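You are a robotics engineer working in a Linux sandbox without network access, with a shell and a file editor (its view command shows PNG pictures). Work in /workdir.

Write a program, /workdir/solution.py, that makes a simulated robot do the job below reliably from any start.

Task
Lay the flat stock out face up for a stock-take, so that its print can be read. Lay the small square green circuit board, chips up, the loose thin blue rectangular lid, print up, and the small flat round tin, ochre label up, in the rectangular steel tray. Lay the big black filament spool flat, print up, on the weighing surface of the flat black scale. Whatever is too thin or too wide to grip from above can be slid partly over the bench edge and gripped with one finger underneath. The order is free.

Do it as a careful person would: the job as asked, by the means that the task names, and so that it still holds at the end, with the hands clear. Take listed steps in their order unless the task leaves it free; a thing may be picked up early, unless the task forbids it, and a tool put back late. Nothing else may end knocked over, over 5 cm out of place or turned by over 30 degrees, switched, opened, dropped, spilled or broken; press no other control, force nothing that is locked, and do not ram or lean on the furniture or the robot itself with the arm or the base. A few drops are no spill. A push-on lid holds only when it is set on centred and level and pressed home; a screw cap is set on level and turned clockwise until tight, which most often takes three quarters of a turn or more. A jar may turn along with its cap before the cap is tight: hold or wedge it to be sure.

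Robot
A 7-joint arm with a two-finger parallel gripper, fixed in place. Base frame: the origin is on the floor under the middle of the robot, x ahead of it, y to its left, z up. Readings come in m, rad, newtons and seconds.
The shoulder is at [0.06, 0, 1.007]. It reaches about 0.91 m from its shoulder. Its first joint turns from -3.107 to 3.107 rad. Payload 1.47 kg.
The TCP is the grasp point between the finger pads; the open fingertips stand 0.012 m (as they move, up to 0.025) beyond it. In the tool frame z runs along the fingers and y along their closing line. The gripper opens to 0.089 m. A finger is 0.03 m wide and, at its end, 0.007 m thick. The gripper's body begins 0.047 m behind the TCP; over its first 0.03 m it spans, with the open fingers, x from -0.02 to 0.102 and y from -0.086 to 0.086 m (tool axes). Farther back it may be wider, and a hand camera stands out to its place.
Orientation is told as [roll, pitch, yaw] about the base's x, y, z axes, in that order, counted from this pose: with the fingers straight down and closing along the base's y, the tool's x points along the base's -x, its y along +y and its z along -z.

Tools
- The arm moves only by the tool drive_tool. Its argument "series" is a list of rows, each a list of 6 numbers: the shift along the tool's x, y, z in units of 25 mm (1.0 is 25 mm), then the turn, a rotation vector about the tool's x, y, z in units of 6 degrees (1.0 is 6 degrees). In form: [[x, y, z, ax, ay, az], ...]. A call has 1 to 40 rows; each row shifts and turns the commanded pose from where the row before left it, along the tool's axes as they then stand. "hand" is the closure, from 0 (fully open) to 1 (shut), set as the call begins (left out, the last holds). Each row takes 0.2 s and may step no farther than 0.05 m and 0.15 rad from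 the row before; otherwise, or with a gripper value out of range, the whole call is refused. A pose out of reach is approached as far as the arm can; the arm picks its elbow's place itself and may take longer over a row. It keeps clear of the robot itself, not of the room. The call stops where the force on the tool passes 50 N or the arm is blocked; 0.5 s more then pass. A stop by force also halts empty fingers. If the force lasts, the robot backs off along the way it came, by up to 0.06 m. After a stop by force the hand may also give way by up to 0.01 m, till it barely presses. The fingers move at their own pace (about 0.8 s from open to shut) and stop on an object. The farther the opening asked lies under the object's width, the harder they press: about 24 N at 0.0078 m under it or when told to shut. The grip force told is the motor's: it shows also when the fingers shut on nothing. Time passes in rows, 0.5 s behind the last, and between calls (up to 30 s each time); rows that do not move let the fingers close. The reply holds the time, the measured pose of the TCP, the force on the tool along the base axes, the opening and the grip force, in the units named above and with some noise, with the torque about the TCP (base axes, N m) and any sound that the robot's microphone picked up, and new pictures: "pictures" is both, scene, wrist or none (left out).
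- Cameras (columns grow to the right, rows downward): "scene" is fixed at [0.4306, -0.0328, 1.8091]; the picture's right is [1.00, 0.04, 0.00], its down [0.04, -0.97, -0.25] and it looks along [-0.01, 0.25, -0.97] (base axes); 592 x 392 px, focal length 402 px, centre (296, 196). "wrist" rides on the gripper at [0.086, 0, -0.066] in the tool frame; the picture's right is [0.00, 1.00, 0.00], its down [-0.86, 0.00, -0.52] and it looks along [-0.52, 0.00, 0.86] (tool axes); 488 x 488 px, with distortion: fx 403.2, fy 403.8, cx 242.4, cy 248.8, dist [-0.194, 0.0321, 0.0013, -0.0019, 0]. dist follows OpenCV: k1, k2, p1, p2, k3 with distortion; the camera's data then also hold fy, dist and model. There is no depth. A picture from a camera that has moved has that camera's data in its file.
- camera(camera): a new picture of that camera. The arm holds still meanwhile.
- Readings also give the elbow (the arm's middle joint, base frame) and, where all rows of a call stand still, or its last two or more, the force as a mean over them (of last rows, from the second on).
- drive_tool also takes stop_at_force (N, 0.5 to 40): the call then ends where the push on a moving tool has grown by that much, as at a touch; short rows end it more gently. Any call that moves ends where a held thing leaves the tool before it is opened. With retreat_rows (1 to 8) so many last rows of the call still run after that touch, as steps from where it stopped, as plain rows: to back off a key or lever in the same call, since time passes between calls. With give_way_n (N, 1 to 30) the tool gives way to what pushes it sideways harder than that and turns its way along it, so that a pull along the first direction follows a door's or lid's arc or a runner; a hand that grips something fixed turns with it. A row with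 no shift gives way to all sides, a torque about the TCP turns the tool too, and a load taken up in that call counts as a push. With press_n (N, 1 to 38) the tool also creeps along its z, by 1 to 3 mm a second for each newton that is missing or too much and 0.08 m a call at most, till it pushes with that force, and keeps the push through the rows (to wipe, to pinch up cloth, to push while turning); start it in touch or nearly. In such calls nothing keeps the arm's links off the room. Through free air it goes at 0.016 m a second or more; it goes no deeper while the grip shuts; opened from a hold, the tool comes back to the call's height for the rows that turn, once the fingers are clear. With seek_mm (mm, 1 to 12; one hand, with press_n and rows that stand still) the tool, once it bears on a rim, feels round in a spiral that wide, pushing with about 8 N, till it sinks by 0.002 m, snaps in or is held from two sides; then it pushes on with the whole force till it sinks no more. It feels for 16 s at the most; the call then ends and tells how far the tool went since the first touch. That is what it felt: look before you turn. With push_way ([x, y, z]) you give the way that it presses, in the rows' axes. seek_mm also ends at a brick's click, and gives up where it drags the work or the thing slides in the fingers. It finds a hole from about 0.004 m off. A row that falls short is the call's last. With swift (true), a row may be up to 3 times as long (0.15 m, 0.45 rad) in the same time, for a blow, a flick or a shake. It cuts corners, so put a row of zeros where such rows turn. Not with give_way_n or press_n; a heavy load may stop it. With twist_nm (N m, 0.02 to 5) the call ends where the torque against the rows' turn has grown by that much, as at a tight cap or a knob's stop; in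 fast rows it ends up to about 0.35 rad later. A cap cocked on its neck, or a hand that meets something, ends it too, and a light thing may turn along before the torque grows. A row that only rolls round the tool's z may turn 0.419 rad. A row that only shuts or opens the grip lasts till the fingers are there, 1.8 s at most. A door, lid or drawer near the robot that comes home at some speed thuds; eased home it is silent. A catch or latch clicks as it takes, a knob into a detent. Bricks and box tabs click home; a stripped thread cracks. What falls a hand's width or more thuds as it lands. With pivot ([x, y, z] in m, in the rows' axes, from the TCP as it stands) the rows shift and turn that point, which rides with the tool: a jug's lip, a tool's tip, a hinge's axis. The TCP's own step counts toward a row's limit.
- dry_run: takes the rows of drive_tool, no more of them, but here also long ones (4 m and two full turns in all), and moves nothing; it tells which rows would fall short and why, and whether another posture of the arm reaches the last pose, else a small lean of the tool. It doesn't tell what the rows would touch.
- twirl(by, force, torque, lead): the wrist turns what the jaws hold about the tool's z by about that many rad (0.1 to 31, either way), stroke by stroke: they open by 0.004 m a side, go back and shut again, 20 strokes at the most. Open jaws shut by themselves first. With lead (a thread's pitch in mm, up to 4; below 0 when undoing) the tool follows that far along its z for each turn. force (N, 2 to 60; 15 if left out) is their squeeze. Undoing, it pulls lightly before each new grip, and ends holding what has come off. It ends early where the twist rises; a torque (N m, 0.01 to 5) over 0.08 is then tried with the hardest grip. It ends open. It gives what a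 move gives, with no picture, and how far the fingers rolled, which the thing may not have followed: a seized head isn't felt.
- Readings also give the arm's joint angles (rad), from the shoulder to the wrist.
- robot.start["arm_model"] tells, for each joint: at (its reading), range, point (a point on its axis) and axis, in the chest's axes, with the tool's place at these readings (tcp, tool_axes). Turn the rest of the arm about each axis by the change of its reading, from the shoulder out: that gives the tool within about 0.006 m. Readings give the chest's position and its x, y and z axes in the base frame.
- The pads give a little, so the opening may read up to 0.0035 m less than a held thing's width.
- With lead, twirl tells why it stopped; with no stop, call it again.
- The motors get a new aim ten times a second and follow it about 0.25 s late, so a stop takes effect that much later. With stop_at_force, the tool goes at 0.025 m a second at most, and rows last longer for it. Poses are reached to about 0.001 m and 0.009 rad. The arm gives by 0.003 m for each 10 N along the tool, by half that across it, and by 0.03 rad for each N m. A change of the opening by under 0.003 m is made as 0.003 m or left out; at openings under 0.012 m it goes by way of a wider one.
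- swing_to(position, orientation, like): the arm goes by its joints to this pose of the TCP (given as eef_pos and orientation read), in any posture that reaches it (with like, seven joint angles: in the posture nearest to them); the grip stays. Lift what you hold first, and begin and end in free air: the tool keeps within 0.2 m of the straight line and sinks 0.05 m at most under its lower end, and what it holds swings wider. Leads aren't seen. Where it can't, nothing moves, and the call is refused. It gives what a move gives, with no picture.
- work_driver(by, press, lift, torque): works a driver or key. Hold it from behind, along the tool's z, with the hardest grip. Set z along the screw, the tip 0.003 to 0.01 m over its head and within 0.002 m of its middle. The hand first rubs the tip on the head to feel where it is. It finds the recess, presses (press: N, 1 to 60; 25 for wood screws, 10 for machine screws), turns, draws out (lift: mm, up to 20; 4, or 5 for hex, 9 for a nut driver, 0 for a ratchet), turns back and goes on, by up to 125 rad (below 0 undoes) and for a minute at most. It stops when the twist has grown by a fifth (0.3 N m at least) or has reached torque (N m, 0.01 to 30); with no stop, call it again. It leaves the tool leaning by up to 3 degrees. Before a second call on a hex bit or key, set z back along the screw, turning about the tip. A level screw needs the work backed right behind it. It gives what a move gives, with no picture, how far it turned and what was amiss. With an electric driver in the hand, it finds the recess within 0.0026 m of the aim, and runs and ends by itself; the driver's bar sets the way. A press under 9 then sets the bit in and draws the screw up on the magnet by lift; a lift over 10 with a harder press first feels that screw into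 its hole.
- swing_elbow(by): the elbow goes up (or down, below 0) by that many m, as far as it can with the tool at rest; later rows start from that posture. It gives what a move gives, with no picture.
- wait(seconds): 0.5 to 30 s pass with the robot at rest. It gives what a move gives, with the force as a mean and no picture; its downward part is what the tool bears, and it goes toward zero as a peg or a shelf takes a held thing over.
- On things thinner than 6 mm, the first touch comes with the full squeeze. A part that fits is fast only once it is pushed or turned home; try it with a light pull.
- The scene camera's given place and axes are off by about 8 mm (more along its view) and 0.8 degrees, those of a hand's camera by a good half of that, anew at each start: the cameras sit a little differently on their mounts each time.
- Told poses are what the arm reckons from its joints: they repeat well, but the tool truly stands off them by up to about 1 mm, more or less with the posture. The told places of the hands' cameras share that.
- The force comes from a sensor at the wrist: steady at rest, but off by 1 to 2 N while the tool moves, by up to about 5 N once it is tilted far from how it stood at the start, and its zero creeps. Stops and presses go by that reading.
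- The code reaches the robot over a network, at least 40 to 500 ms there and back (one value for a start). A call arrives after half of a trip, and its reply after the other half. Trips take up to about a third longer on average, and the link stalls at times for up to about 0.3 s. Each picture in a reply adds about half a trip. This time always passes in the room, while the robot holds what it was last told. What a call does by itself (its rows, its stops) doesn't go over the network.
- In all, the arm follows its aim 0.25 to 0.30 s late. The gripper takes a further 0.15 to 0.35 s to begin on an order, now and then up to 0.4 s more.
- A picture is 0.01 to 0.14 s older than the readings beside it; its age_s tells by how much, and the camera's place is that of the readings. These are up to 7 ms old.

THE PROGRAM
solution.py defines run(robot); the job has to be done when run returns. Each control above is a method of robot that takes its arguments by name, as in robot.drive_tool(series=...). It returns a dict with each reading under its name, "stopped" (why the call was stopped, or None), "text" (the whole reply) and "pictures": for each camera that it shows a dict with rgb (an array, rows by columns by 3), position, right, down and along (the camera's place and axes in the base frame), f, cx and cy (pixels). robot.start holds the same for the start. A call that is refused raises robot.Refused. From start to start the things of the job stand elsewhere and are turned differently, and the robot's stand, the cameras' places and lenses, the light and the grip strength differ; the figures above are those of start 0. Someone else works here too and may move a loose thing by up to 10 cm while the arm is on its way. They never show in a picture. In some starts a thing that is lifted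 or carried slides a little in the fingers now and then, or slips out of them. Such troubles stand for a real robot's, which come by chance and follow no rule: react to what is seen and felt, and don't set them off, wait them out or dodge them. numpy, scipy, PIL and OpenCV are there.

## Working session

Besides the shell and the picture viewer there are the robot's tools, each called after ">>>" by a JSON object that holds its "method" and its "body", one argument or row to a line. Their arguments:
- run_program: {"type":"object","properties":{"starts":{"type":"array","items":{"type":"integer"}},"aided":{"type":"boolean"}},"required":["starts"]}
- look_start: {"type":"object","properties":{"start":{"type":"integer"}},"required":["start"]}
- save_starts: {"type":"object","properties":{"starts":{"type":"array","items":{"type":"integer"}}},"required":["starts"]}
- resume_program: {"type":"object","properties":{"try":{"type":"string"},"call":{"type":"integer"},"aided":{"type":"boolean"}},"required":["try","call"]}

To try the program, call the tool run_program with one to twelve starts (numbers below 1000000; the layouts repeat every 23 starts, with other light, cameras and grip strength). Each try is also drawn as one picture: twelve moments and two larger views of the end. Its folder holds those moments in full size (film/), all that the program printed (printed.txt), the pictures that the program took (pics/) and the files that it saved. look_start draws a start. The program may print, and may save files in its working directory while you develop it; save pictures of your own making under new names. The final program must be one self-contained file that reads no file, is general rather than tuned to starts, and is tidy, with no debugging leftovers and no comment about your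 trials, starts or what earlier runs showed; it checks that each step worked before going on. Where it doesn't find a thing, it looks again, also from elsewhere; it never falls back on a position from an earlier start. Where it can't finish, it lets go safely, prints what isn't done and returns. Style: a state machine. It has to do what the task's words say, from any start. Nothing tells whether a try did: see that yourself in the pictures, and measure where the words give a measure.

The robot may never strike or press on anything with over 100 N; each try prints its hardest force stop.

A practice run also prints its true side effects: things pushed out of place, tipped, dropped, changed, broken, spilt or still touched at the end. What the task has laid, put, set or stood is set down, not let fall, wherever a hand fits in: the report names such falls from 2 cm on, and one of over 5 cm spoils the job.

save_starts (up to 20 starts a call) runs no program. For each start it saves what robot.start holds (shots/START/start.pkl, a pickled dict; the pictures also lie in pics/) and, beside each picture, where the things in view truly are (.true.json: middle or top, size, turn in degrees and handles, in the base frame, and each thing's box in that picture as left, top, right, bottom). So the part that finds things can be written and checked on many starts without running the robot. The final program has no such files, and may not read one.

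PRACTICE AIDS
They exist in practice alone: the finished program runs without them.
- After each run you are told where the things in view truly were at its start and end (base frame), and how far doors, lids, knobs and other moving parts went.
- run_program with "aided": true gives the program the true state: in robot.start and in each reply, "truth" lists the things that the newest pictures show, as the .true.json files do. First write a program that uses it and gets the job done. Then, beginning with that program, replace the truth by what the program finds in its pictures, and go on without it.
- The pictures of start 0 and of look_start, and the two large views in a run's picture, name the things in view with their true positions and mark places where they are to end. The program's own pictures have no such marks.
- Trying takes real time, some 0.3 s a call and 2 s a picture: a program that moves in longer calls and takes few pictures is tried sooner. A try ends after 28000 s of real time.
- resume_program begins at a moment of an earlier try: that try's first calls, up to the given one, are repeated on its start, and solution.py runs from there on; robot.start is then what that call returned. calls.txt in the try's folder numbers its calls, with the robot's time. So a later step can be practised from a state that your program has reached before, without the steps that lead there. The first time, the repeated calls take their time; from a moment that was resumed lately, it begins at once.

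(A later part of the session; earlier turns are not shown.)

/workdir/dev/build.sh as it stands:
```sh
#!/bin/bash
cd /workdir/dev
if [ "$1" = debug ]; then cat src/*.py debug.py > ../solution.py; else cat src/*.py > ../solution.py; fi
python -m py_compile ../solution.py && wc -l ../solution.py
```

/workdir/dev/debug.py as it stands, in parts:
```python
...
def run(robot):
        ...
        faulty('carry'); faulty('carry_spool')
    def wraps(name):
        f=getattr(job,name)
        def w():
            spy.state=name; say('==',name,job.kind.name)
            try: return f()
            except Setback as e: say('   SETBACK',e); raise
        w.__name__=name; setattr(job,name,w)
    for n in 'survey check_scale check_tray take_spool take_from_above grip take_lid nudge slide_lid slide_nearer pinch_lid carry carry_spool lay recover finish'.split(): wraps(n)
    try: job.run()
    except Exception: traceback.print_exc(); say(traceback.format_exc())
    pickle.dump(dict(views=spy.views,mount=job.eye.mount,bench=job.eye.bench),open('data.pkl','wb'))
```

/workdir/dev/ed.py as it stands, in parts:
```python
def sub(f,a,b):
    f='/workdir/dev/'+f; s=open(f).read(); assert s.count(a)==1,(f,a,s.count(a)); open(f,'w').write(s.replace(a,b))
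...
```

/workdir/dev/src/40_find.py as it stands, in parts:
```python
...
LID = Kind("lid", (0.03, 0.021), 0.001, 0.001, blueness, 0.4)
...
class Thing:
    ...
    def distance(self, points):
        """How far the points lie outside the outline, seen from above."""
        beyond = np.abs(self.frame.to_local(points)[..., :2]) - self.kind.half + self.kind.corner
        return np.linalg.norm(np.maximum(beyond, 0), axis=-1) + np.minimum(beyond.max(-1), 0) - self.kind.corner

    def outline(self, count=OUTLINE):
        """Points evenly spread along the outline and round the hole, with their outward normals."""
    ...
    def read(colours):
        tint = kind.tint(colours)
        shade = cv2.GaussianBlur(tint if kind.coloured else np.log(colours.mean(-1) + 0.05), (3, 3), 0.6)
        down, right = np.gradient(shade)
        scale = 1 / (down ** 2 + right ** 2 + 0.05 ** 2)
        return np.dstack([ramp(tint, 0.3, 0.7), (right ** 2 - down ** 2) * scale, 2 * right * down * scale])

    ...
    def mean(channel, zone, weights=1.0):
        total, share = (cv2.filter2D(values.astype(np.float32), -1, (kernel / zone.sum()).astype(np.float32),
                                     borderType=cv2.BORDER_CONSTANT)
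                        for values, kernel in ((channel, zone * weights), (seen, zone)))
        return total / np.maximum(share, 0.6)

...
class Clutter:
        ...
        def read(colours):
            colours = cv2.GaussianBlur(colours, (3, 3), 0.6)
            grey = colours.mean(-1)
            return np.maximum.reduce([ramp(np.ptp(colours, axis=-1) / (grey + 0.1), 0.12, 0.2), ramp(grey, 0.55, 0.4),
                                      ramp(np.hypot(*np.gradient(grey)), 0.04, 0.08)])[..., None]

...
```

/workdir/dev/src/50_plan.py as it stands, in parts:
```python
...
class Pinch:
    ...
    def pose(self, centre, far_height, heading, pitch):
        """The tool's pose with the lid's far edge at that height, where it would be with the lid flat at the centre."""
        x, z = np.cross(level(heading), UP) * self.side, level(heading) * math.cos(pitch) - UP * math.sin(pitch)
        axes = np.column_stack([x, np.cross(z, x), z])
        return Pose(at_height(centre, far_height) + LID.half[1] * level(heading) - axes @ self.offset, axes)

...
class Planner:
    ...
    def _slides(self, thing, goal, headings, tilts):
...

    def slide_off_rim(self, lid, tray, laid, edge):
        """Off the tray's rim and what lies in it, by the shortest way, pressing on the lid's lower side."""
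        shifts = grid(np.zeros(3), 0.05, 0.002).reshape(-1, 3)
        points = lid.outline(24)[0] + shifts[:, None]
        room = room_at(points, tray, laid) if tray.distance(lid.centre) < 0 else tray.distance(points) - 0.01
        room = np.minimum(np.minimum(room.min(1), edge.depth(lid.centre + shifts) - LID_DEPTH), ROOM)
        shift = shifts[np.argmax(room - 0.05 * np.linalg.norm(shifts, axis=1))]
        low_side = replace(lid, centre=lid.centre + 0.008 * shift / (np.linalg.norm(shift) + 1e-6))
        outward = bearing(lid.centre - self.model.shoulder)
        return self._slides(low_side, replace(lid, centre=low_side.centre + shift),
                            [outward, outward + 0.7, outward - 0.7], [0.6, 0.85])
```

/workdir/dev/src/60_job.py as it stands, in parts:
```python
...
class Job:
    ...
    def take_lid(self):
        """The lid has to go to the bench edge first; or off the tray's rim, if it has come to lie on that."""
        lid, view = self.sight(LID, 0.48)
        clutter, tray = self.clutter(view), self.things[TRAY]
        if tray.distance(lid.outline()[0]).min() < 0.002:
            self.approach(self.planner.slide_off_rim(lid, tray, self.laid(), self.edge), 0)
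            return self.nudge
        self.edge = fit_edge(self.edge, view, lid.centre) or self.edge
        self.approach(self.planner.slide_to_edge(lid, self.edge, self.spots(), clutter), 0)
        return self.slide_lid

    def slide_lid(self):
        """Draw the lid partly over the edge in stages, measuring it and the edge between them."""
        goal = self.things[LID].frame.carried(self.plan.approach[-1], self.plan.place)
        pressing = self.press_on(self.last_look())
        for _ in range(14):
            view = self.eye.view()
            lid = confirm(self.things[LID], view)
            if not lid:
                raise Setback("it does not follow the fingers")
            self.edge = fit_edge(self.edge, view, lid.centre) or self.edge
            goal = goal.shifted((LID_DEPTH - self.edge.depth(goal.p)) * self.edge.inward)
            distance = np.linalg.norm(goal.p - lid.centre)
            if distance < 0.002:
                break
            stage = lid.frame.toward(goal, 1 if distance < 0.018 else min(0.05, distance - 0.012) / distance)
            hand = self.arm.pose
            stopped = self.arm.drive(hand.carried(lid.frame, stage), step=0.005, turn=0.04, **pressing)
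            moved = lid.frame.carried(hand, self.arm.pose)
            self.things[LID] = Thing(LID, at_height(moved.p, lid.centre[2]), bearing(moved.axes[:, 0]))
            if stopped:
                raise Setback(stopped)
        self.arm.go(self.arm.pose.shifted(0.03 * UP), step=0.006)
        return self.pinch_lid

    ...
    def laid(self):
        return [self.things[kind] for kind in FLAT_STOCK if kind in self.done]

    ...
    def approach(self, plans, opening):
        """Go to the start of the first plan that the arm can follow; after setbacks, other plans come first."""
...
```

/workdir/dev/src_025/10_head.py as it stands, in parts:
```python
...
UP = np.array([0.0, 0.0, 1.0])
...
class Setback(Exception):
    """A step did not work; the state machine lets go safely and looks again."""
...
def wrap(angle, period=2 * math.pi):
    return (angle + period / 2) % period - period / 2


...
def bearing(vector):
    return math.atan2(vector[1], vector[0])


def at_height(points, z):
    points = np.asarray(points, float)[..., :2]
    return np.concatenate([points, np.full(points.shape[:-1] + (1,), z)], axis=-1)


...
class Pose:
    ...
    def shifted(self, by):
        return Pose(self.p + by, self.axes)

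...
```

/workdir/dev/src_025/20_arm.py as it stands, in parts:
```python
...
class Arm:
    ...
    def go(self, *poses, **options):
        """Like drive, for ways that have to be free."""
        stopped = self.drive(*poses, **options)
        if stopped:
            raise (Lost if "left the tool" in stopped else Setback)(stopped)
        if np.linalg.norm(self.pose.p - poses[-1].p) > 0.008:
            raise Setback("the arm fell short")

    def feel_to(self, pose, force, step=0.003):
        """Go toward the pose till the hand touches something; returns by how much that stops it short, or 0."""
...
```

```bash
cd /workdir; for r in 027_start15 027_start19 027_start22; do grep "press_n" runs/$r/log.txt | sed -e "s/'push_way': \[[^]]*\]//; s/, /,/g; s/{'press_n': 6,}//" | cut -c1-120 | head -16; echo; done; grep -n -A3 '"screw box lid"' shots/0/*wrist*.true.json 2>/dev/null | head; ls shots/0 shots/0/pics | head -20
```

```text
52 drive 4  t125 p[0.4917,0.0816,0.7881] w0.0 F[-2.3,-0.1,6.6]  ([0.481,0.071,0.761],-45.0,0)
54 drive 10  t128 p[0.4574,0.0468,0.788] w0.0 F[0.8,0.8,5.5]  ([0.449,0.037,0.761],-46.0,0)
56 drive 4  t130 p[0.4462,0.0369,0.788] w0.0 F[0.0,2.0,6.1]  ([0.438,0.027,0.761],-46.0,0)
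58 drive 3  t132 p[0.4375,0.029,0.7881] w0.0 F[1.4,0.9,4.7]  ([0.43,0.019,0.761],-46.0,0)
101 drive 4  t232 p[0.5241,0.0104,0.7971] w0.0 F[-0.9,0.2,5.2]  ([0.525,0.007,0.768],-45.0,15)
102 drive 14  t236 p[0.5037,0.0287,0.7904] w0.0 F[1.1,-0.7,3.5]  ([0.525,0.007,0.768],-45.0,15)
115 drive 4  t260 p[0.5228,0.0145,0.7963] w0.0 F[0.3,0.4,6.5]  ([0.524,0.007,0.768],-45.0,15)
116 drive 13  t263 p[0.5054,0.0299,0.7906] w0.0 F[1.1,-1.2,4.1]  ([0.524,0.008,0.768],-44.0,15)
205 drive 4  t431 p[0.5196,0.0118,0.7962] w0.0 F[-2.9,-0.8,6.4]  ([0.523,0.007,0.768],-47.0,14)
206 drive 12  t434 p[0.5049,0.0268,0.7911] w0.0 F[0.5,-0.8,3.0]  ([0.522,0.007,0.768],-47.0,14)
242 drive 4  t498 p[0.5129,0.0123,0.7951] w0.0 F[-1.5,-0.2,6.2]  ([0.522,0.007,0.768],-47.0,14)
243 drive 12  t502 p[0.4974,0.0269,0.7901] w0.0 F[0.6,-1.1,3.9]  ([0.522,0.008,0.768],-47.0,14)
256 drive 4  t528 p[0.5125,0.0098,0.7941] w0.0 F[-2.5,0.1,6.6]  ([0.522,0.008,0.768],-47.0,14)
257 drive 11  t531 p[0.4972,0.0231,0.79] w0.0 F[0.8,-1.1,3.7]  ([0.522,0.008,0.768],-47.0,14)
270 drive 4  t558 p[0.5136,0.0162,0.7951] w0.0 F[-2.1,-0.5,5.0]  ([0.522,0.008,0.768],-47.0,14)
271 drive 11  t560 p[0.4983,0.03,0.7902] w0.0 F[0.6,-1.2,3.1]  ([0.522,0.008,0.768],-47.0,14)

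52 drive 4  t116 p[0.49,0.0799,0.7885] w0.0 F[-1.1,0.5,5.9]  ([0.481,0.071,0.761],-45.0,0)
54 drive 10  t119 p[0.4565,0.0454,0.7883] w0.0 F[1.7,1.7,5.8]  ([0.45,0.038,0.761],-45.0,0)
56 drive 4  t121 p[0.4447,0.0348,0.7881] w0.0 F[1.4,1.7,6.1]  ([0.439,0.027,0.761],-45.0,0)
58 drive 3  t123 p[0.4353,0.0273,0.7882] w0.0 F[1.5,1.4,6.4]  ([0.429,0.02,0.761],-45.0,0)
101 drive 4  t216 p[0.6524,-0.0719,0.7969] w0.0 F[-2.4,0.1,6.2]  ([0.653,-0.079,0.769],-78.0,14)
102 drive 13  t219 p[0.6438,-0.049,0.791] w0.0 F[0.8,-0.9,2.5]  ([0.652,-0.078,0.769],-78.0,15)
115 drive 4  t244 p[0.6522,-0.0711,0.7965] w0.0 F[-2.0,-0.2,6.4]  ([0.652,-0.078,0.769],-78.0,15)
116 drive 13  t247 p[0.6443,-0.0466,0.79] w0.0 F[0.3,-1.5,2.8]  ([0.652,-0.078,0.769],-78.0,15)
205 drive 4  t416 p[0.644,-0.0718,0.7969] w0.0 F[-3.3,0.0,6.7]  ([0.648,-0.075,0.768],-78.0,13)
206 drive 13  t420 p[0.6294,-0.0543,0.7921] w0.0 F[0.4,-1.1,2.9]  ([0.648,-0.075,0.768],-78.0,13)
219 drive 4  t443 p[0.637,-0.0695,0.7952] w0.0 F[-3.1,0.1,6.2]  ([0.648,-0.075,0.768],-78.0,13)
220 drive 13  t447 p[0.6192,-0.0557,0.7909] w0.0 F[-0.7,-2.9,5.3]  ([0.647,-0.074,0.769],-78.0,15)
233 drive 4  t473 p[0.6401,-0.0716,0.795] w0.0 F[-2.4,-0.2,6.0]  ([0.647,-0.074,0.768],-79.0,15)
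234 drive 12  t476 p[0.6309,-0.0526,0.7901] w0.0 F[0.3,-1.5,2.7]  ([0.647,-0.074,0.768],-79.0,14)
247 drive 4  t503 p[0.6409,-0.0641,0.7954] w0.0 F[-2.9,0.1,6.9]  ([0.647,-0.074,0.768],-79.0,12)
248 drive 11  t506 p[0.6332,-0.0453,0.7908] w0.0 F[0.3,-1.7,3.3]  ([0.647,-0.073,0.768],-79.0,14)

52 drive 4  t113 p[0.564,0.0801,0.7879] w0.0 F[-0.9,0.3,5.7]  ([0.552,0.071,0.761],-45.0,0)
54 drive 10  t116 p[0.5299,0.047,0.788] w0.0 F[0.8,1.5,6.3]  ([0.52,0.039,0.761],-45.0,0)
56 drive 4  t118 p[0.5186,0.0357,0.7881] w0.0 F[0.4,2.4,6.8]  ([0.509,0.027,0.761],-45.0,0)
58 drive 3  t119 p[0.5096,0.0273,0.7881] w0.0 F[0.9,1.2,4.6]  ([0.5,0.019,0.761],-45.0,0)
101 drive 4  t210 p[0.8029,-0.148,0.7993] w0.0 F[-2.6,0.3,5.8]  ([0.798,-0.14,0.771],-95.0,12)
102 drive 16  t214 p[0.8091,-0.176,0.7934] w0.0 F[-1.3,1.7,4.5]  ([0.799,-0.141,0.771],-95.0,13)
115 drive 4  t236 p[0.8039,-0.152,0.7979] w0.0 F[-2.4,0.2,5.5]  ([0.799,-0.141,0.771],-95.0,11)
116 drive 15  t239 p[0.8118,-0.1796,0.7924] w0.0 F[-1.8,1.1,5.2]  ([0.801,-0.143,0.771],-94.0,11)
205 drive 4  t398 p[0.8006,-0.1497,0.7972] w0.0 F[-1.7,0.1,5.1]  ([0.801,-0.142,0.771],-93.0,11)
206 drive 26  t404 p[0.8119,-0.1972,0.7924] w0.0 F[-0.5,1.9,6.0]  ([0.802,-0.144,0.771],-93.0,12)
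242 drive 4  t462 p[0.8136,-0.1502,0.799] w0.0 F[-1.8,0.0,5.2]  ([0.802,-0.144,0.771],-93.0,11)
243 drive 22  t467 p[0.8488,-0.1745,0.7927] w0.0 F[-1.9,1.0,6.0]  ([0.823,-0.155,0.771],-95.0,11)
256 drive 4  t488 p[0.8337,-0.1617,0.7991] w0.0 F[-2.5,0.1,6.1]  ([0.823,-0.156,0.771],-95.0,11)
257 drive 21  t493 p[0.866,-0.1845,0.7926] w0.0 F[-2.6,1.0,6.9]  ([0.841,-0.165,0.77],-97.0,11)
270 drive 4  t516 p[0.8499,-0.1721,0.799] w0.0 F[-2.6,-0.2,6.1]  ([0.841,-0.165,0.771],-97.0,11)
271 drive 17  t520 p[0.8723,-0.1948,0.7926] w0.0 F[-2.9,1.4,6.5]  ([0.85,-0.171,0.77],-98.0,10)

shots/0:
pics
start.pkl

shots/0/pics:
000_scene.json
000_scene.png
000_scene.true.json
000_wrist.json
000_wrist.png
000_wrist.true.json
```

```bash
cd /workdir; cat dev/src/20_arm.py
```

```text
# ---------------------------------------------------------------- the arm

def tip_length(opening):
    """How far the fingertips stand beyond the TCP; the linkage draws them back as it opens."""
    return float(np.interp(opening, [0, 0.027, 0.049, 0.062, 0.075, JAW_SPAN],
                           [0.025, 0.025, 0.023, 0.0205, 0.017, 0.0125]))


def finger_corners(opening, side):
    """Corners of one finger's thin end, shank and knuckle, in the tool frame."""
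    tip = tip_length(opening)
    return np.array([[x, side * (opening / 2 + y), tip - back] for x in (-0.016, 0.016)
                     for back, thick in ((0, 0.007), (0.012, 0.013), (0.04, 0.02), (0.065, 0.05))
                     for y in (0, thick)])


class Kinematics:
    """Postures of the arm, and how clear they keep of the robot's own stand."""
    PLATE = np.array([[-0.12, -0.13, 0.66], [0.18, 0.22, 0.74]])
    MAST = np.array([-0.08, 0.18])
    CLEAR = 0.015
    HAND_BALLS = np.array([[0, y, z, 0.036] for y in (-0.022, 0.022) for z in (-0.07, -0.115)]
                          + [[0, 0, z, 0.042] for z in (-0.16, -0.21, -0.25)]
                          + [[0.09, 0, -0.078, 0.026], [-0.04, 0, -0.097, 0.024]])

    def __init__(self, start):
        model, chest = start["arm_model"], np.array(start["chest position"])
        self.at = np.array(model["at"])
        self.low, self.high = np.array(model["range"]).T
        self.points = np.array(model["point"]) + chest
        self.axes = np.array([unit(axis) for axis in model["axis"]])
        self.tool = Pose(np.array(model["tcp"]) + chest,
                         Rotation.from_matrix(np.array(model["tool_axes"]).T).as_matrix())
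        self.shoulder = self.points[0]

    def forward(self, joints):
        """The tool's pose, and a point on each joint's axis with that axis."""
        turn, shift, points, axes = np.eye(3), np.zeros(3), [], []
        for point, axis, angle in zip(self.points, self.axes, joints - self.at):
            points.append(turn @ point + shift)
            axes.append(turn @ axis)
            turn = turn @ rotation(axis * angle)
            shift = points[-1] - turn @ point
        return Pose(turn @ self.tool.p + shift, turn @ self.tool.axes), np.array(points), np.array(axes)

    def solve(self, goal, joints):
        """The posture near the given one that reaches the goal well within the joints' ranges."""
        low, high = self.low + 0.15, self.high - 0.15
        low[3], low[5] = 0.55, -1.2     # short of the stretched elbow and of the wrist bent right back
        joints = np.clip(joints, low, high)
        for _ in range(25):
            pose, points, axes = self.forward(joints)
            error = np.r_[goal.p - pose.p, 0.3 * rotation_vector(goal.axes @ pose.axes.T)]
            if np.linalg.norm(error) < 5e-4:
                return joints
            jacobian = np.vstack([np.cross(axes, pose.p - points).T, 0.3 * axes.T])
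            for _ in range(2):
                change = jacobian.T @ np.linalg.solve(jacobian @ jacobian.T + 2e-4 * np.eye(6), error)
                jacobian = jacobian * ~((joints <= low) & (change < 0) | (joints >= high) & (change > 0))
            joints = np.clip(joints + change * min(1, 0.5 / (np.abs(change).max() + 1e-9)), low, high)
        return None

    def may_reach(self, goal):
        """A quick and generous test by the distance of the wrist."""
        return np.linalg.norm(goal.p - 0.25 * goal.axes[:, 2] - self.shoulder) < 0.73

    def postures(self, goal):
        """Elbow-up postures that reach the goal, with the wrist bent either way."""
        wrist = goal.p - 0.25 * goal.axes[:, 2] - self.shoulder
        elbow = float(np.interp(np.linalg.norm(wrist), [0.2, 0.4, 0.55, 0.7], [2.8, 2.2, 1.6, 1.0]))
        lean = math.atan2(np.linalg.norm(wrist[:2]), wrist[2]) - elbow / 2 + 0.1
        forearm = rotation(UP * bearing(wrist)) @ rotation([0, lean + elbow, 0])
        z, x = forearm.T @ goal.axes[:, 2], -goal.axes[:, 0]
        found = []
        for side in (1, -1):
            twist, bend = bearing(side * z), side * math.acos(np.clip(z[2], -1, 1))
            roll = bearing((forearm @ rotation(UP * twist) @ rotation([0, bend, 0])).T @ x)
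            joints = self.solve(goal, np.array([bearing(wrist), lean, 0, elbow, twist, bend, roll]))
            if joints is not None and abs(joints[2]) < 1.0:
                found.append(joints)
        return found

    def follow(self, poses, joints):
        """The postures on the straight ways through the poses; None if one is out of reach or too near the stand."""
        path = []
        for pose in steps_along(self.forward(joints)[0], poses, 0.05, 0.25):
            joints = self.solve(pose, joints)
            if joints is None or self.stand_clearance(joints) < self.CLEAR:
                return None
            path.append(joints)
        return path

    def strain(self, joints):
        """Grows from 0 as joints come near the ends of their ranges and the elbow straightens."""
        room = np.minimum(joints - self.low, self.high - joints)
        return float(np.sum(np.maximum(0, 1 - room / 1.2) ** 2) + 0.03 * joints[4] ** 2)

    def balls(self, joints):
        """Balls (x, y, z, radius) that cover the hand, the wrist and the forearm."""
        pose, points, axes = self.forward(joints)
        hand = np.c_[pose.to_world(self.HAND_BALLS[:, :3]), self.HAND_BALLS[:, 3]]
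        wrist = [[*(points[5] + axes[5] * side), 0.046] for side in (-0.055, 0, 0.055)]
        forearm = [[*(points[5] + (points[3] - points[5]) * part), 0.075] for part in (0.3, 0.6, 1)]
        return np.vstack([hand, wrist, forearm])

    def stand_clearance(self, joints):
        balls = self.balls(joints)
        centres, (low, high) = balls[:, :3], self.PLATE
        plate = np.linalg.norm(centres - np.clip(centres, low, high), axis=1)
        mast = np.linalg.norm(centres[:, :2] - self.MAST, axis=1) - 0.03
        column = np.linalg.norm(centres - np.clip(centres, self.shoulder - UP, self.shoulder), axis=1) - 0.08
        return float((np.minimum.reduce([plate, mast, column]) - balls[:, 3]).min())


class Arm:
    """The robot's controls, in terms of poses in the base frame."""
    FREE_AIR = BENCH + 0.22

    def __init__(self, robot):
        self.robot = robot
        self.model = Kinematics(robot.start)
        self._read(robot.start)

    def _read(self, reply):
        self.pose = Pose(np.array(reply["eef_pos"], float),
                         Rotation.from_euler("xyz", reply["orientation"]).as_matrix() @ FINGERS_DOWN)
        self.joints = np.array(reply["joint angles"], float)
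        self.opening = reply["grip_width"]
        self.force = np.array(reply["ft_force"], float)
        return reply["stopped"]

    def _rows(self, poses, step, turn):
        path = [self.pose] + steps_along(self.pose, poses, step, turn)
        return [np.r_[a.to_local(b.p) / 0.025, rotation_vector(a.axes.T @ b.axes) / math.radians(6)].tolist()
                for a, b in zip(path, path[1:])]

    def drive(self, *poses, step=0.03, turn=0.1, **options):
        """Go straight through the poses; returns why the arm stopped early, or None."""
        rows = self._rows(poses, step, turn)
        for first in range(0, len(rows), 40):
            stopped = self._read(self.robot.drive_tool(series=rows[first:first + 40], **options))
            if stopped:
                return stopped
        return None

    def go(self, *poses, **options):
        """Like drive, for ways that have to be free."""
        stopped = self.drive(*poses, **options)
        if stopped:
            raise (Lost if "left the tool" in stopped else Setback)(stopped)
        if np.linalg.norm(self.pose.p - poses[-1].p) > 0.008:
            raise Setback("the arm fell short")

    def feel_to(self, pose, force, step=0.003):
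        """Go toward the pose till the hand touches something; returns by how much that stops it short, or 0."""
        gap = math.inf
        for _ in range(3):      # a stop well short of the pose counts once it has come twice
            stopped, before = self.drive(pose, step=step, stop_at_force=force), gap
            if stopped and "left the tool" in stopped:
                raise Lost(stopped)
            gap = float(np.linalg.norm(self.pose.p - pose.p))
            if not stopped or gap < 0.008 or before - gap < 0.002:
                break
        return gap if stopped or gap > 0.005 else 0.0

    def postures(self, pose):
        """The postures for the pose that can be come at from free air, the easiest first."""
        found = [joints for joints in self.model.postures(pose) if self.way_up(pose, joints)]
        return sorted(found, key=lambda joints: self.model.strain(joints) + 0.1 * np.abs(joints - self.joints).sum())

    def can_drive(self, *poses):
        answer = self.robot.dry_run(series=self._rows(poses, 1.0, 2.0))
        return not answer.get("would fall short", "").startswith("row")

    def hold_still(self, rows=3, **options):
        return self._read(self.robot.drive_tool(series=[[0.0] * 6] * rows, **options))

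    def set_opening(self, opening):
        return self.hold_still(5, hand=float(np.clip(1 - opening / JAW_SPAN, 0, 1)))

    def way_up(self, pose, joints):
        """The pose in free air over this one, with its posture; farther out or in where the arm needs that."""
        outward = unit(at_height(pose.p - self.model.shoulder, 0))
        for out in (0, 0.05, -0.04, 0.1, 0.15) if pose.p[2] < self.FREE_AIR - 0.01 else (0,):
            above = pose.raised_to(max(pose.p[2], self.FREE_AIR)).shifted(out * outward)
            path = self.model.follow([above], joints)
            if path:
                return above, path[-1]
        return None

    def rise(self):
        if self.pose.p[2] < self.FREE_AIR - 0.01:
            way = self.way_up(self.pose, self.joints)
            self.drive(way[0] if way else self.pose.raised_to(self.FREE_AIR), step=0.04)

    def travel(self, pose, joints):
        """Go to the pose in that posture, by way of free air over the bench; False if the arm finds no way."""
        self.rise()
        above, like = self.way_up(pose, joints)
        orientation = Rotation.from_matrix(above.axes @ FINGERS_DOWN).as_euler("xyz")
        try:
            stopped = self._read(self.robot.swing_to(position=above.p.tolist(), orientation=orientation.tolist(),
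                                                     like=like.tolist()))
        except self.robot.Refused:
            return False
        if stopped:
            raise Setback(stopped)
        if above.p[2] > pose.p[2]:
            self.go(pose)
        return True
```

```bash
cd /workdir; cat dev/src/40_find.py
```

```text
# ---------------------------------------------------------------- finding things

OUTLINE = 120       # points on a thing's outline
EDGE_BAND = 0.0027  # the dark band along the bench's edge


def ramp(values, low, high):
    return np.clip((values - low) / (high - low), 0, 1)


def greenness(colours):
    red, green, blue = np.moveaxis(colours, -1, 0)
    return np.minimum(green - red, 0.2 + 2 * (green - blue)) / 0.2


def blueness(colours):
    return (colours[..., 2] - colours[..., 0]) / 0.7


def ochreness(colours):
    red, green, blue = np.moveaxis(colours, -1, 0)
    return np.minimum(green - blue, 0.2 + 2 * (red - green)) / 0.28


def blackness(colours):
    return (1 - colours.max(-1)) / 0.7


def steeliness(colours):
    """Steel mirrors the room in a colder grey than the bench."""
    cold = colours[..., 2] / (colours[..., 0] + 0.01)
    return np.minimum.reduce([(cold - 0.99) / 0.1, (1.45 - cold) / 0.15, (colours[..., 2] - 0.25) / 0.15])


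def gloom(colours):
    """Rises from the warm, pale bench to black plastic and steel, and from a black hub to its flange."""
    colours = colours + 0.08
    return 4 * np.log(colours[..., 2] / colours[..., 0]) - np.log(colours.mean(-1))


@dataclass(frozen=True)
class Kind:
    """The outline that shows from above: a rectangle with round corners, or a circle."""
    name: str
    half: tuple         # half its length and width
    corner: float
    height: float       # of that outline, over what the thing lies on
    tint: object        # maps colours to about 1 on the thing and 0 on the bench
    sure: float         # the least quality of a match that counts
    hole: float = 0.0

    @property
    def period(self):
        """The turn after which it looks the same; 0 for a round thing."""
        return 0 if self.corner == self.half[0] else math.pi / 2 if self.half[0] == self.half[1] else math.pi

    @property
    def coloured(self):
        return self.tint not in (blackness, steeliness)


BOARD = Kind("board", (0.025, 0.025), 0.005, 0.005, greenness, 0.45)
LID = Kind("lid", (0.03, 0.021), 0.001, 0.001, blueness, 0.4)
TIN = Kind("tin", (0.018, 0.018), 0.018, 0.015, ochreness, 0.45)
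SPOOL = Kind("spool", (0.0995, 0.0995), 0.0995, 0.06, blackness, 0.28, hole=0.026)
TRAY = Kind("tray", (0.098, 0.063), 0.007, 0.014, steeliness, 0.25)
SCALE = Kind("scale", (0.109, 0.084), 0.018, 0.016, blackness, 0.5)


@dataclass(frozen=True)
class Thing:
    kind: Kind
    centre: np.ndarray      # of its outline
    yaw: float              # of its long side

    @property
    def frame(self):
        return Pose(self.centre, rotation(UP * self.yaw))

    def distance(self, points):
        """How far the points lie outside the outline, seen from above."""
        beyond = np.abs(self.frame.to_local(points)[..., :2]) - self.kind.half + self.kind.corner
        return np.linalg.norm(np.maximum(beyond, 0), axis=-1) + np.minimum(beyond.max(-1), 0) - self.kind.corner

    def outline(self, count=OUTLINE):
        """Points evenly spread along the outline and round the hole, with their outward normals."""
        kind = self.kind
        angles = np.concatenate([np.linspace(0, math.pi / 2, 16) + i * math.pi / 2 for i in range(5)])[:65]
        signs = np.repeat([[1, 1], [-1, 1], [-1, -1], [1, -1], [1, 1]], 16, axis=0)[:65]
        corners = signs * (np.array(kind.half) - kind.corner) + kind.corner * np.c_[np.cos(angles), np.sin(angles)]
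        lengths = np.r_[0, np.cumsum(np.linalg.norm(np.diff(corners, axis=0), axis=1))]
        x, y, angles = (np.interp(np.linspace(0, lengths[-1], count, endpoint=False), lengths, values)
                        for values in (*corners.T, angles))
        points, normals = np.c_[x, y, 0 * x], np.c_[np.cos(angles), np.sin(angles), 0 * angles]
        if kind.hole:
            points, normals = np.r_[points, normals[::3] * kind.hole], np.r_[normals, -normals[::3]]
        return self.frame.to_world(points), normals @ self.frame.axes.T

    def corners(self):
        """Points round its top and its foot."""
        top = self.outline(24)[0][:24]
        return np.r_[top, top - self.kind.height * UP]


def grid(centre, radius, cell):
    steps = np.arange(-round(radius / cell), round(radius / cell) + 1) * cell
    return centre + np.stack([*np.meshgrid(steps, steps), np.zeros((len(steps),) * 2)], axis=-1)


def merge(views, points, read):
    """What read(colours) gives at a grid of points, each from the view that sees it from nearest."""
    merged, nearest = math.nan, np.full(points.shape[:-1], np.inf)
    for view in views:
        values = read(view.sample(points))
        distance = np.where(np.isnan(values).any(-1), np.inf, np.linalg.norm(points - view.camera.p, axis=-1))
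        merged = np.where((distance < nearest)[..., None], values, merged)
        nearest = np.minimum(nearest, distance)
    return merged


def likely_places(kind, views, centre, radius):
    """Where tint and edges match the kind best within the radius, each with a score from 0 to 1."""
    cell = 0.002 if kind.coloured else 0.004
    span = math.hypot(*kind.half) + 0.012
    points = grid(centre, radius + span, cell)

    def read(colours):
        tint = kind.tint(colours)
        shade = cv2.GaussianBlur(tint if kind.coloured else np.log(colours.mean(-1) + 0.05), (3, 3), 0.6)
        down, right = np.gradient(shade)
        scale = 1 / (down ** 2 + right ** 2 + 0.05 ** 2)
        return np.dstack([ramp(tint, 0.3, 0.7), (right ** 2 - down ** 2) * scale, 2 * right * down * scale])

    merged = merge(views, points, read)
    seen = ~np.isnan(merged[..., 0])
    if not seen.any():
        return
    box = np.ix_(*(np.arange(indices.min(), indices.max() + 1) for indices in np.nonzero(seen)))
    points, seen, (tint, straight, slanted) = points[box], seen[box], np.moveaxis(np.nan_to_num(merged[box]), -1, 0)

    def mean(channel, zone, weights=1.0):
        total, share = (cv2.filter2D(values.astype(np.float32), -1, (kernel / zone.sum()).astype(np.float32),
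                                     borderType=cv2.BORDER_CONSTANT)
                        for values, kernel in ((channel, zone * weights), (seen, zone)))
        return total / np.maximum(share, 0.6)

    patch, best, best_yaw = grid(np.zeros(3), span, cell), np.zeros(seen.shape), np.zeros(seen.shape)
    for yaw in np.arange(0, max(kind.period, 0.01), 1.8 * cell / span):
        distance = Thing(kind, np.zeros(3), yaw).distance(patch)
        if kind.hole:
            distance = np.maximum(distance, kind.hole - np.linalg.norm(patch, axis=-1))
        down, right = np.gradient(distance / cell)
        rim = np.abs(distance) < cell
        filled = mean(tint, distance < -cell)
        if kind.coloured:
            filled -= mean(tint, (distance > cell) & (distance < 0.01))
        edged = mean(straight, rim, right ** 2 - down ** 2) + mean(slanted, rim, 2 * right * down)
        score = np.maximum(filled, 0) * np.maximum(edged, 0)
        best_yaw[score > best] = yaw
        best = np.maximum(best, score)
    best[np.linalg.norm(points - centre, axis=-1) > radius] = 0
    for _ in range(4):
        index = np.unravel_index(np.argmax(best), best.shape)
        if best[index] < kind.sure:
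            return
        yield Thing(kind, points[index], float(best_yaw[index])), float(best[index])
        best[np.linalg.norm(points - points[index], axis=-1) < 0.02] = 0


def edge_offsets(view, points, normals, window, tint):
    """How far along each normal the tint falls most (NaN where it is hidden), and by how much it falls."""
    step = np.median(view.grain(points)) / 2
    offsets = np.arange(-math.ceil(window / step) - 2, math.ceil(window / step) + 3) * step
    lines = points[:, None] + offsets[:, None] * normals[:, None]
    profile = tint(np.mean([view.sample(lines + aside * step * np.cross(UP, normals)[:, None])
                            for aside in (-3, 0, 3)], axis=0))
    fall = profile[:, :-4] - profile[:, 4:]
    offsets, seen = offsets[2:-2], ~np.isnan(fall).any(1)
    fall = np.nan_to_num(fall)
    peak = offsets[np.argmax(fall * np.exp(-0.5 * (offsets / window) ** 2), axis=1)]
    fall *= np.abs(offsets - peak[:, None]) < 3.5 * step
    weights = np.maximum(fall - 0.6 * fall.max(1, keepdims=True), 0)
    return np.where(seen, (weights @ offsets + 1e-9 * peak) / (weights.sum(1) + 1e-9), np.nan), fall.max(1)


def outline_offsets(thing, view, window):
    """Points and normals of the thing's outline, with the offsets and contrasts of the view's edges there."""
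    kind, (points, normals) = thing.kind, thing.outline()
    if kind.tint is blackness:      # black all over: where a side faces the camera, its foot is the outline
        points[:OUTLINE, 2] -= kind.height * (np.sum((view.camera.p - points) * normals, axis=1) > 0)[:OUTLINE]
    return (points, normals, *edge_offsets(view, points, normals, window, kind.tint if kind.coloured else gloom))


def fit_outline(thing, view):
    """The thing moved onto the view's edges, the share of its outline in sight, and the share of that on edges."""
    kind = thing.kind
    grain = max(view.grain(thing.centre), 0.0008 if kind.coloured else 0.0012)
    for window in (5, 3, 2.5) if kind.coloured else (12, 6, 4, 2.5):
        points, normals, offsets, contrast = outline_offsets(thing, view, window * grain)
        seen = ~np.isnan(offsets)
        usable = seen & (contrast > 0.12)
        if usable.sum() < 8:
            return thing, seen.mean(), 0.0
        effects = np.c_[normals[:, :2], 20 * np.cross(points - thing.centre, normals)[:, 2], np.ones(len(points))]
        effects, offsets, trust = effects[usable], offsets[usable], np.minimum(contrast[usable], 1)
        weights, change = trust, np.zeros(4)
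        for tolerance in np.geomspace(window * grain, grain / 2, 8):
            change = np.linalg.solve(effects.T * weights @ effects + np.diag([0.1, 0.1, 0.1, 3]),
                                     effects.T * weights @ offsets)
            weights = trust / (1 + ((effects @ change - offsets) / tolerance) ** 2)
        thing = Thing(kind, thing.centre + np.r_[change[:2], 0], thing.yaw + 20 * change[2])
    matched = np.abs(effects @ change - offsets) < grain
    return thing, seen.mean(), matched.sum() / seen.sum() * max(0, 1 - (change[3] / (0.002 + 1.5 * grain)) ** 2)


def find(kind, views, centre, radius, floors=(BENCH,)):
    """The thing of that kind within the radius of the centre, lying at one of those heights; or None."""
    found, best = None, kind.sure
    for floor in floors:
        for guess, score in likely_places(kind, views, at_height(centre, floor + kind.height), radius):
            thing, _, matched = max((fit_outline(guess, view) for view in views), key=lambda fit: fit[1] * fit[2])
            if score * matched > best:
                found, best = thing, score * matched
    return found


def confirm(thing, view):
    """The thing where the view shows it, if that is about where it was; else None."""
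    fitted, seen, matched = fit_outline(thing, view)
    fits = seen > 0.1 and matched > (0.45 if thing.kind is SPOOL else 0.7)
    return fitted if fits and np.linalg.norm(fitted.centre - thing.centre) < 0.012 else None


def has_moved(thing, view):
    """Whether some of its outline would be in sight, and is not there."""
    *_, offsets, contrast = outline_offsets(thing, view, 0.004)
    seen = ~np.isnan(offsets)
    return seen.sum() >= 8 and np.mean(contrast[seen] > 0.12) < 0.75


def facing_back(scale, view):
    """The scale with its yaw pointing away from the pale display."""
    ends = [np.nanmean(np.r_[0.3, view.sample(scale.frame.to_world(grid(np.array([x, 0, 0]), 0.012, 0.003))).ravel()])
            for x in (-0.086, 0.086)]
    return replace(scale, yaw=scale.yaw + math.pi * (ends[1] > ends[0]))


@dataclass(frozen=True)
class Edge:
    """The bench's near edge: a point on it, and the direction into the bench."""
    point: np.ndarray
    inward: np.ndarray

    @property
    def along(self):
        return np.cross(self.inward, UP)

    def depth(self, points):
        return (points - self.point) @ self.inward


def find_edge(views, centre):
    """The longest straight line with dark on the robot's side and the pale bench top beyond."""
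    points = grid(centre, 0.8, 0.004)
    slopes = merge(views, points, lambda colours: np.dstack(
        np.gradient(cv2.GaussianBlur(ramp(colours.mean(-1), 0.45, 0.75), (5, 5), 1))[::-1]))
    steep = np.linalg.norm(np.nan_to_num(slopes), axis=-1) > 0.2
    points, directions = points[steep] - centre, np.arctan2(slopes[steep][:, 1], slopes[steep][:, 0])
    found, most = None, 120
    for angle in np.radians(np.arange(0, 360, 0.5)):
        counts, depths = np.histogram(points[np.abs(wrap(directions - angle)) < 0.25] @ level(angle),
                                      np.arange(0.05, 0.7, 0.004))
        counts = np.convolve(counts, [1, 1, 1], "same")
        if counts.max() > most:
            found, most = Edge(centre + level(angle) * depths[np.argmax(counts)], level(angle)), counts.max()
    return found


def fit_edge(edge, view, near):
    """The edge as the view shows it beside that point, or None."""
    for window in (0.012, 0.004):
        middle = at_height(near + (EDGE_BAND - edge.depth(near)) * edge.inward, BENCH)
        spread = np.linspace(-0.16, 0.16, 160)
        offsets, contrast = edge_offsets(view, middle + spread[:, None] * edge.along,
                                         np.tile(-edge.inward, (len(spread), 1)), window, lambda colours: colours[..., 0])
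        usable = ~np.isnan(offsets) & (contrast > 0.2)
        if usable.sum() < 25:
            return None
        line = least_squares(lambda x: np.r_[x[0] + x[1] * spread[usable] - offsets[usable], 0.05 * x[1]],
                             [np.median(offsets[usable]), 0], loss="cauchy", f_scale=0.0005, x_scale=0.001).x
        edge = Edge(middle - (line[0] + EDGE_BAND) * edge.inward, unit(edge.inward + line[1] * edge.along))
    return edge


class Clutter:
    """A map of what is not bare bench top round a thing: 1 where something shows, 0 where it is free."""
    CELL, RADIUS = 0.002, 0.36

    def __init__(self, view, thing, edge, known):
        self.points = grid(at_height(thing.centre, BENCH), self.RADIUS, self.CELL)

        def read(colours):
            colours = cv2.GaussianBlur(colours, (3, 3), 0.6)
            grey = colours.mean(-1)
            return np.maximum.reduce([ramp(np.ptp(colours, axis=-1) / (grey + 0.1), 0.12, 0.2), ramp(grey, 0.55, 0.4),
                                      ramp(np.hypot(*np.gradient(grey)), 0.04, 0.08)])[..., None]

        taken = merge([view], self.points, read)[..., 0]
        taken = cv2.morphologyEx(np.nan_to_num(taken, nan=0.2), cv2.MORPH_CLOSE, np.ones((7, 7)))
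        taken[(thing.distance(self.points) < 0.012) | (edge.depth(self.points) < 0.011)] = 0
        if TRAY in known:
            distance = known[TRAY].distance(self.points)
            taken[distance < 0.003] = distance[distance < 0.003] > -0.007
        for kind in {BOARD, TIN} & set(known) - {thing.kind}:
            taken[known[kind].distance(self.points) < 0.003] = 1
        self.taken = cv2.GaussianBlur(taken, (0, 0), 2)

    def at(self, points):
        column, row = np.moveaxis(np.rint((points - self.points[0, 0])[..., :2] / self.CELL).astype(int), -1, 0)
        return self.taken[np.clip(row, 0, len(self.taken) - 1), np.clip(column, 0, len(self.taken) - 1)]

    def between(self, thing, goal):
        """How much stands in the way of sliding the thing to the goal."""
        rim, outward = goal.outline(24)
        swept = rim + 0.008 * outward + np.linspace(0, 1, 20)[:, None, None] * (thing.centre - goal.centre)
        return float(self.at(swept).sum(1).max())
```

```bash
cd /workdir/dev; cat ed.py; cat > /tmp/e.py <<'EOF'
from ed import *
s=open(P).read()
i=s.index("    def slide_off_rim")
s=s[:i]+'''    def brush_off_rim(self, lid, tray):
        """The fingertips pass just over the tray's rim and push the lid's raised end off it."""
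        (rim, normals), outline = tray.outline(), lid.outline()[0]
        nearest = np.argmin(np.linalg.norm(rim - lid.centre, axis=1))
        way = normals[nearest] * math.copysign(1, tray.distance(lid.centre))
        overhang = (rim[nearest] - outline) @ way
        end = at_height(outline[overhang > overhang.max() - 0.003].mean(0), tray.centre[2] + 0.001)
        outward = bearing(lid.centre - self.model.shoulder)
        return self._slides(replace(lid, centre=end - 0.018 * way),
                            replace(lid, centre=end + (overhang.max() + 0.016) * way),
                            [outward + wrap(bearing(way) - outward, math.pi), outward], [0.8])


'''
open(P,'w').write(s)
sub(J,'''            self.approach(self.planner.slide_off_rim(lid, tray, self.laid(), self.edge), 0)
            return self.nudge
''','''            self.approach(self.planner.brush_off_rim(lid, tray), 0.012)
            return self.brush
''')
sub(J,'''    def slide_lid(self):''','''    def brush(self):
        """One stroke over the rim; the next look tells whether the lid lies flat."""
        if self.arm.feel_to(self.plan.approach[-1], 3, step=0.002):
            raise Setback("the fingertips met something beside it")
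        self.arm.go(self.plan.place, step=0.015)
        self.arm.go(self.arm.pose.shifted(0.03 * UP), step=0.01)
        self.attempts[LID] += 1
        return self.choose

    def slide_lid(self):''')
sub('debug.py',"take_lid nudge","take_lid brush nudge")
EOF
python /tmp/e.py; cd ..; dev/build.sh debug; grep -n "" runs/027_start15/calls.txt | sed -n 76,82p | cut -c1-150
```

```text
def sub(f,a,b):
    f='/workdir/dev/'+f; s=open(f).read(); assert s.count(a)==1,(f,a,s.count(a)); open(f,'w').write(s.replace(a,b))
def between(f,a,b,new):
    f='/workdir/dev/'+f; s=open(f).read(); i=s.index(a); j=s.index(b,i); open(f,'w').write(s[:i]+new+s[j:])
H,A,V,F,P,J=('src/'+n+'.py' for n in ('10_head','20_arm','30_view','40_find','50_plan','60_job'))
1509 ../solution.py
76:76 168.6 s drive_tool
77:77 170.4 s drive_tool
78:78 172.6 s drive_tool
79:79 174.6 s drive_tool
80:80 176.0 s drive_tool
81:81 178.8 s swing_to
82:82 179.0 s cameraTraceback (most recent call last):
  File "/tmp/e.py", line 1, in <module>
    from ed import *
ModuleNotFoundError: No module named 'ed'
```

```bash
cd /workdir/dev; sed -i "s#s=open(P).read()#P='/workdir/dev/'+P; s=open(P).read()#" /tmp/e.py; PYTHONPATH=. python /tmp/e.py; cd ..; dev/build.sh debug
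```

```text
1518 ../solution.py
```

>>> {"method": "resume_program", "body": {
  "try": "027_start15",
  "call": 80,
  "aided": true
}}

```text
start 15: the program ran to its end; ended at 797 s after 272 calls; force stops 0; side effects: none; picture: runs/028_start15/film.png
truly, at the start (base frame, m): power board middle [0.768, -0.049, 0.765], turned -23.0 degrees; steel charging tray middle [0.622, -0.071, 0.767], turned -45.0 degrees; screw box lid middle [0.481, 0.071, 0.761], turned -45.0 degrees; flux tin middle [0.617, 0.107, 0.767], turned -46.0 degrees; black filament spool middle [0.415, 0.258, 0.79], turned -135.0 degrees; kitchen scale pan top [0.2, 0.462, 0.778], turned -45.0 degrees; sponge middle [0.438, 0.481, 0.776]; paint brush middle [0.569, 0.343, 0.768], turned -45.0 degrees; wire offcut middle [0.495, 0.515, 0.761], turned -25.0 degrees; wire offcut middle [0.521, 0.506, 0.761], turned 85.0 degrees; kitchen scale middle [0.187, 0.449, 0.769], turned -45.0 degrees; flux remover can middle [0.255, 0.615, 0.822], turned -45.0 degrees; wire offcut middle [0.411, 0.607, 0.761], turned 30.0 degrees; soldering iron middle [0.455, 0.649, 0.796], turned -45.0 degrees; iron rest middle [0.457, 0.646, 0.782], turned -45.0 degrees; thrust stand arm key middle [0.738, 0.41, 0.797], slid to -0.0 (shut 0.0, open 0.002)
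truly, at the end (base frame, m): power board middle [0.652, -0.067, 0.769], turned 49.0 degrees; steel charging tray middle [0.631, -0.083, 0.767], turned -41.0 degrees; screw box lid middle [0.608, -0.042, 0.765], turned -132.0 degrees; flux tin middle [0.648, -0.13, 0.771], turned -19.0 degrees; black filament spool middle [0.203, 0.466, 0.808], turned -134.0 degrees; kitchen scale pan top [0.2, 0.462, 0.778], turned -45.0 degrees; white propeller middle [0.668, 0.173, 0.769], turned -45.0 degrees; checker load key middle [0.843, 0.044, 0.783], slid to -0.0 (shut 0.0, open 0.002); battery checker middle [0.824, 0.074, 0.774], turned -45.0 degrees
truly, parts that move: thrust stand arm key slides from 0 (shut) to 2 (open) mm: -0 at the start, -0 to -0 on the way, -0 at the end; thrust stand throttle dial turns from 0 (shut) to 180 (open) degrees: 0 at the start, 0 to 0 on the way, 0 at the end; flux remover button slides from 0 (shut) to 3 (open) mm: -0 at the start, -0 to -0 on the way, -0 at the end; kitchen scale tare button slides from 0 (shut) to 2 (open) mm: -0 at the start, -0 to -0 on the way, -0 at the end; checker load key slides from 0 (shut) to 2 (open) mm: -0 at the start, -0 to -0 on the way, -0 at the end; radio roll stick turns from -25 (shut) to 25 (open) degrees: -0 at the start, -0 to -0 on the way, -0 at the end; radio throttle stick turns from -25 (shut) to 25 (open) degrees: -25 at the start, -25 to -25 on the way, -25 at the end; radio power key slides from 0 (shut) to 2 (open) mm: -0 at the start, -0 to -0 on the way, -0 at the end
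spool, check_scale: the scale has not been found
spool, check_scale: the scale has not been found
spool, check_scale: the scale has not been found
lid, slide_lid: it does not follow the fingers
spool, check_scale: the scale has not been found
spool, check_scale: the scale has not been found
spool, check_scale: the scale has not been found
spool, check_scale: the scale has not been found
spool, check_scale: the scale has not been found
spool, check_scale: the scale has not been found
NOT DONE: the spool face up in its place, the scale
done: the lid face up in its place, the tray
done: the board face up in its place, the tray
done: the tin face up in its place, the tray
```

>>> {"method": "resume_program", "body": {
  "try": "027_start22",
  "call": 80,
  "aided": true
}}

```text
start 22: the program ran to its end; ended at 527 s after 171 calls; force stops 0; side effects: none; picture: runs/029_start22/film.png
truly, at the start (base frame, m): power board middle [0.646, 0.159, 0.765], turned 84.0 degrees; steel charging tray middle [0.811, -0.184, 0.767], turned -174.0 degrees; screw box lid middle [0.552, 0.071, 0.761], turned -45.0 degrees; flux tin middle [0.631, 0.017, 0.767], turned -86.0 degrees; black filament spool middle [0.418, 0.282, 0.79], turned -129.0 degrees; kitchen scale pan top [0.271, 0.462, 0.778], turned -45.0 degrees
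truly, at the end (base frame, m): power board middle [0.861, -0.185, 0.769], turned 81.0 degrees; steel charging tray middle [0.811, -0.184, 0.767], turned -174.0 degrees; screw box lid middle [0.789, -0.165, 0.765], turned -108.0 degrees; flux tin middle [0.747, -0.212, 0.771], turned -35.0 degrees; black filament spool middle [0.275, 0.465, 0.808], turned -131.0 degrees; checker load key middle [0.914, 0.044, 0.783], slid to -0.0 (shut 0.0, open 0.002); battery checker middle [0.894, 0.075, 0.774], turned -45.0 degrees; radio throttle stick middle [1.032, 0.014, 0.821], turned to -25.0 degrees (shut -25.0, open 25.0); radio power key middle [1.07, -0.012, 0.801], slid to -0.0 (shut 0.0, open 0.002); radio transmitter middle [1.098, 0.016, 0.78], turned -45.0 degrees; white propeller middle [0.739, 0.174, 0.769], turned -45.0 degrees
truly, parts that move: flux remover button slides from 0 (shut) to 3 (open) mm: -0 at the start, -0 to -0 on the way, -0 at the end; thrust stand arm key slides from 0 (shut) to 2 (open) mm: -0 at the start, -0 to -0 on the way, -0 at the end; thrust stand throttle dial turns from 0 (shut) to 180 (open) degrees: 0 at the start, 0 to 0 on the way, 0 at the end; checker load key slides from 0 (shut) to 2 (open) mm: -0 at the start, -0 to -0 on the way, -0 at the end; tape drawer slides from 0 (shut) to 320 (open) mm: 0 at the start, 0 to 0 on the way, 0 at the end; spares drawer slides from 0 (shut) to 320 (open) mm: 0 at the start, 0 to 0 on the way, 0 at the end; tool drawer slides from 0 (shut) to 320 (open) mm: 0 at the start, 0 to 0 on the way, 0 at the end; radio throttle stick turns from -25 (shut) to 25 (open) degrees: -25 at the start, -25 to -25 on the way, -25 at the end
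spool, check_scale: the scale is not in sight
spool, check_scale: the scale is not in sight
spool, check_scale: the scale is not in sight
spool, check_scale: the scale is not in sight
spool, check_scale: the scale is not in sight
spool, take_spool: no way to take it and lay it was found
spool, check_scale: the scale is not in sight
spool, check_scale: the scale is not in sight
spool, check_scale: the scale is not in sight
NOT DONE: the spool face up in its place, the scale
done: the lid face up in its place, the tray
done: the board face up in its place, the tray
done: the tin face up in its place, the tray
```

>>> {"method": "resume_program", "body": {
  "try": "027_start19",
  "call": 80,
  "aided": true
}}

```text
start 19: the program ran to its end; ended at 631 s after 205 calls; force stops 0; side effects: none; picture: runs/030_start19/film.png
truly, at the start (base frame, m): power board middle [0.798, 0.245, 0.765], turned 134.0 degrees; steel charging tray middle [0.767, -0.164, 0.767], turned 115.0 degrees; screw box lid middle [0.481, 0.071, 0.761], turned -45.0 degrees; flux tin middle [0.579, 0.161, 0.767], turned -5.0 degrees; black filament spool middle [0.324, 0.246, 0.79], turned 66.0 degrees; kitchen scale pan top [0.2, 0.462, 0.778], turned -45.0 degrees; white propeller middle [0.668, 0.174, 0.769], turned -45.0 degrees; checker load key middle [0.843, 0.044, 0.783], slid to -0.0 (shut 0.0, open 0.002); battery checker middle [0.824, 0.075, 0.774], turned -45.0 degrees; tool drawer middle [0.779, -0.098, 0.655], slid to 0.0 (shut 0.0, open 0.32)
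truly, at the end (base frame, m): power board middle [0.795, -0.201, 0.769], turned 70.0 degrees; steel charging tray middle [0.767, -0.165, 0.767], turned 115.0 degrees; screw box lid middle [0.771, -0.108, 0.765], turned -65.0 degrees; flux tin middle [0.727, -0.135, 0.771], turned -24.0 degrees; black filament spool middle [0.202, 0.465, 0.808], turned 65.0 degrees; checker load key middle [0.843, 0.044, 0.783], slid to -0.0 (shut 0.0, open 0.002); battery checker middle [0.824, 0.075, 0.774], turned -45.0 degrees; radio throttle stick middle [0.961, 0.014, 0.821], turned to -25.0 degrees (shut -25.0, open 25.0); radio power key middle [0.999, -0.012, 0.801], slid to -0.0 (shut 0.0, open 0.002); radio roll stick middle [1.034, -0.041, 0.823], turned to -0.0 degrees (shut -25.0, open 25.0); radio transmitter middle [1.027, 0.016, 0.78], turned -45.0 degrees; long cable small plug middle [1.033, -0.184, 0.763], turned 45.0 degrees; radio arm key middle [0.996, 0.07, 0.801], slid to -0.0 (shut 0.0, open 0.002); white propeller middle [0.668, 0.174, 0.769], turned -45.0 degrees; short cable small plug middle [1.083, -0.177, 0.763], turned 45.0 degrees
truly, parts that move: checker load key slides from 0 (shut) to 2 (open) mm: -0 at the start, -0 to -0 on the way, -0 at the end; tool drawer slides from 0 (shut) to 320 (open) mm: 0 at the start, 0 to 0 on the way, 0 at the end; flux remover button slides from 0 (shut) to 3 (open) mm: -0 at the start, -0 to -0 on the way, -0 at the end; thrust stand throttle dial turns from 0 (shut) to 180 (open) degrees: 0 at the start, 0 to 0 on the way, 0 at the end; thrust stand arm key slides from 0 (shut) to 2 (open) mm: -0 at the start, -0 to -0 on the way, -0 at the end; kitchen scale tare button slides from 0 (shut) to 2 (open) mm: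 -0 at the start, -0 to -0 on the way, -0 at the end; radio throttle stick turns from -25 (shut) to 25 (open) degrees: -25 at the start, -25 to -25 on the way, -25 at the end; radio power key slides from 0 (shut) to 2 (open) mm: -0 at the start, -0 to -0 on the way, -0 at the end
spool, check_scale: the scale has not been found
spool, check_scale: the scale has not been found
spool, check_scale: the scale has not been found
spool, check_scale: the scale has not been found
spool, check_scale: the scale has not been found
spool, check_scale: the scale has not been found
spool, check_scale: the scale has not been found
spool, check_scale: the scale has not been found
spool, check_scale: the scale has not been found
NOT DONE: the spool face up in its place, the scale
done: the lid face up in its place, the tray
done: the board face up in its place, the tray
done: the tin face up in its place, the tray
```

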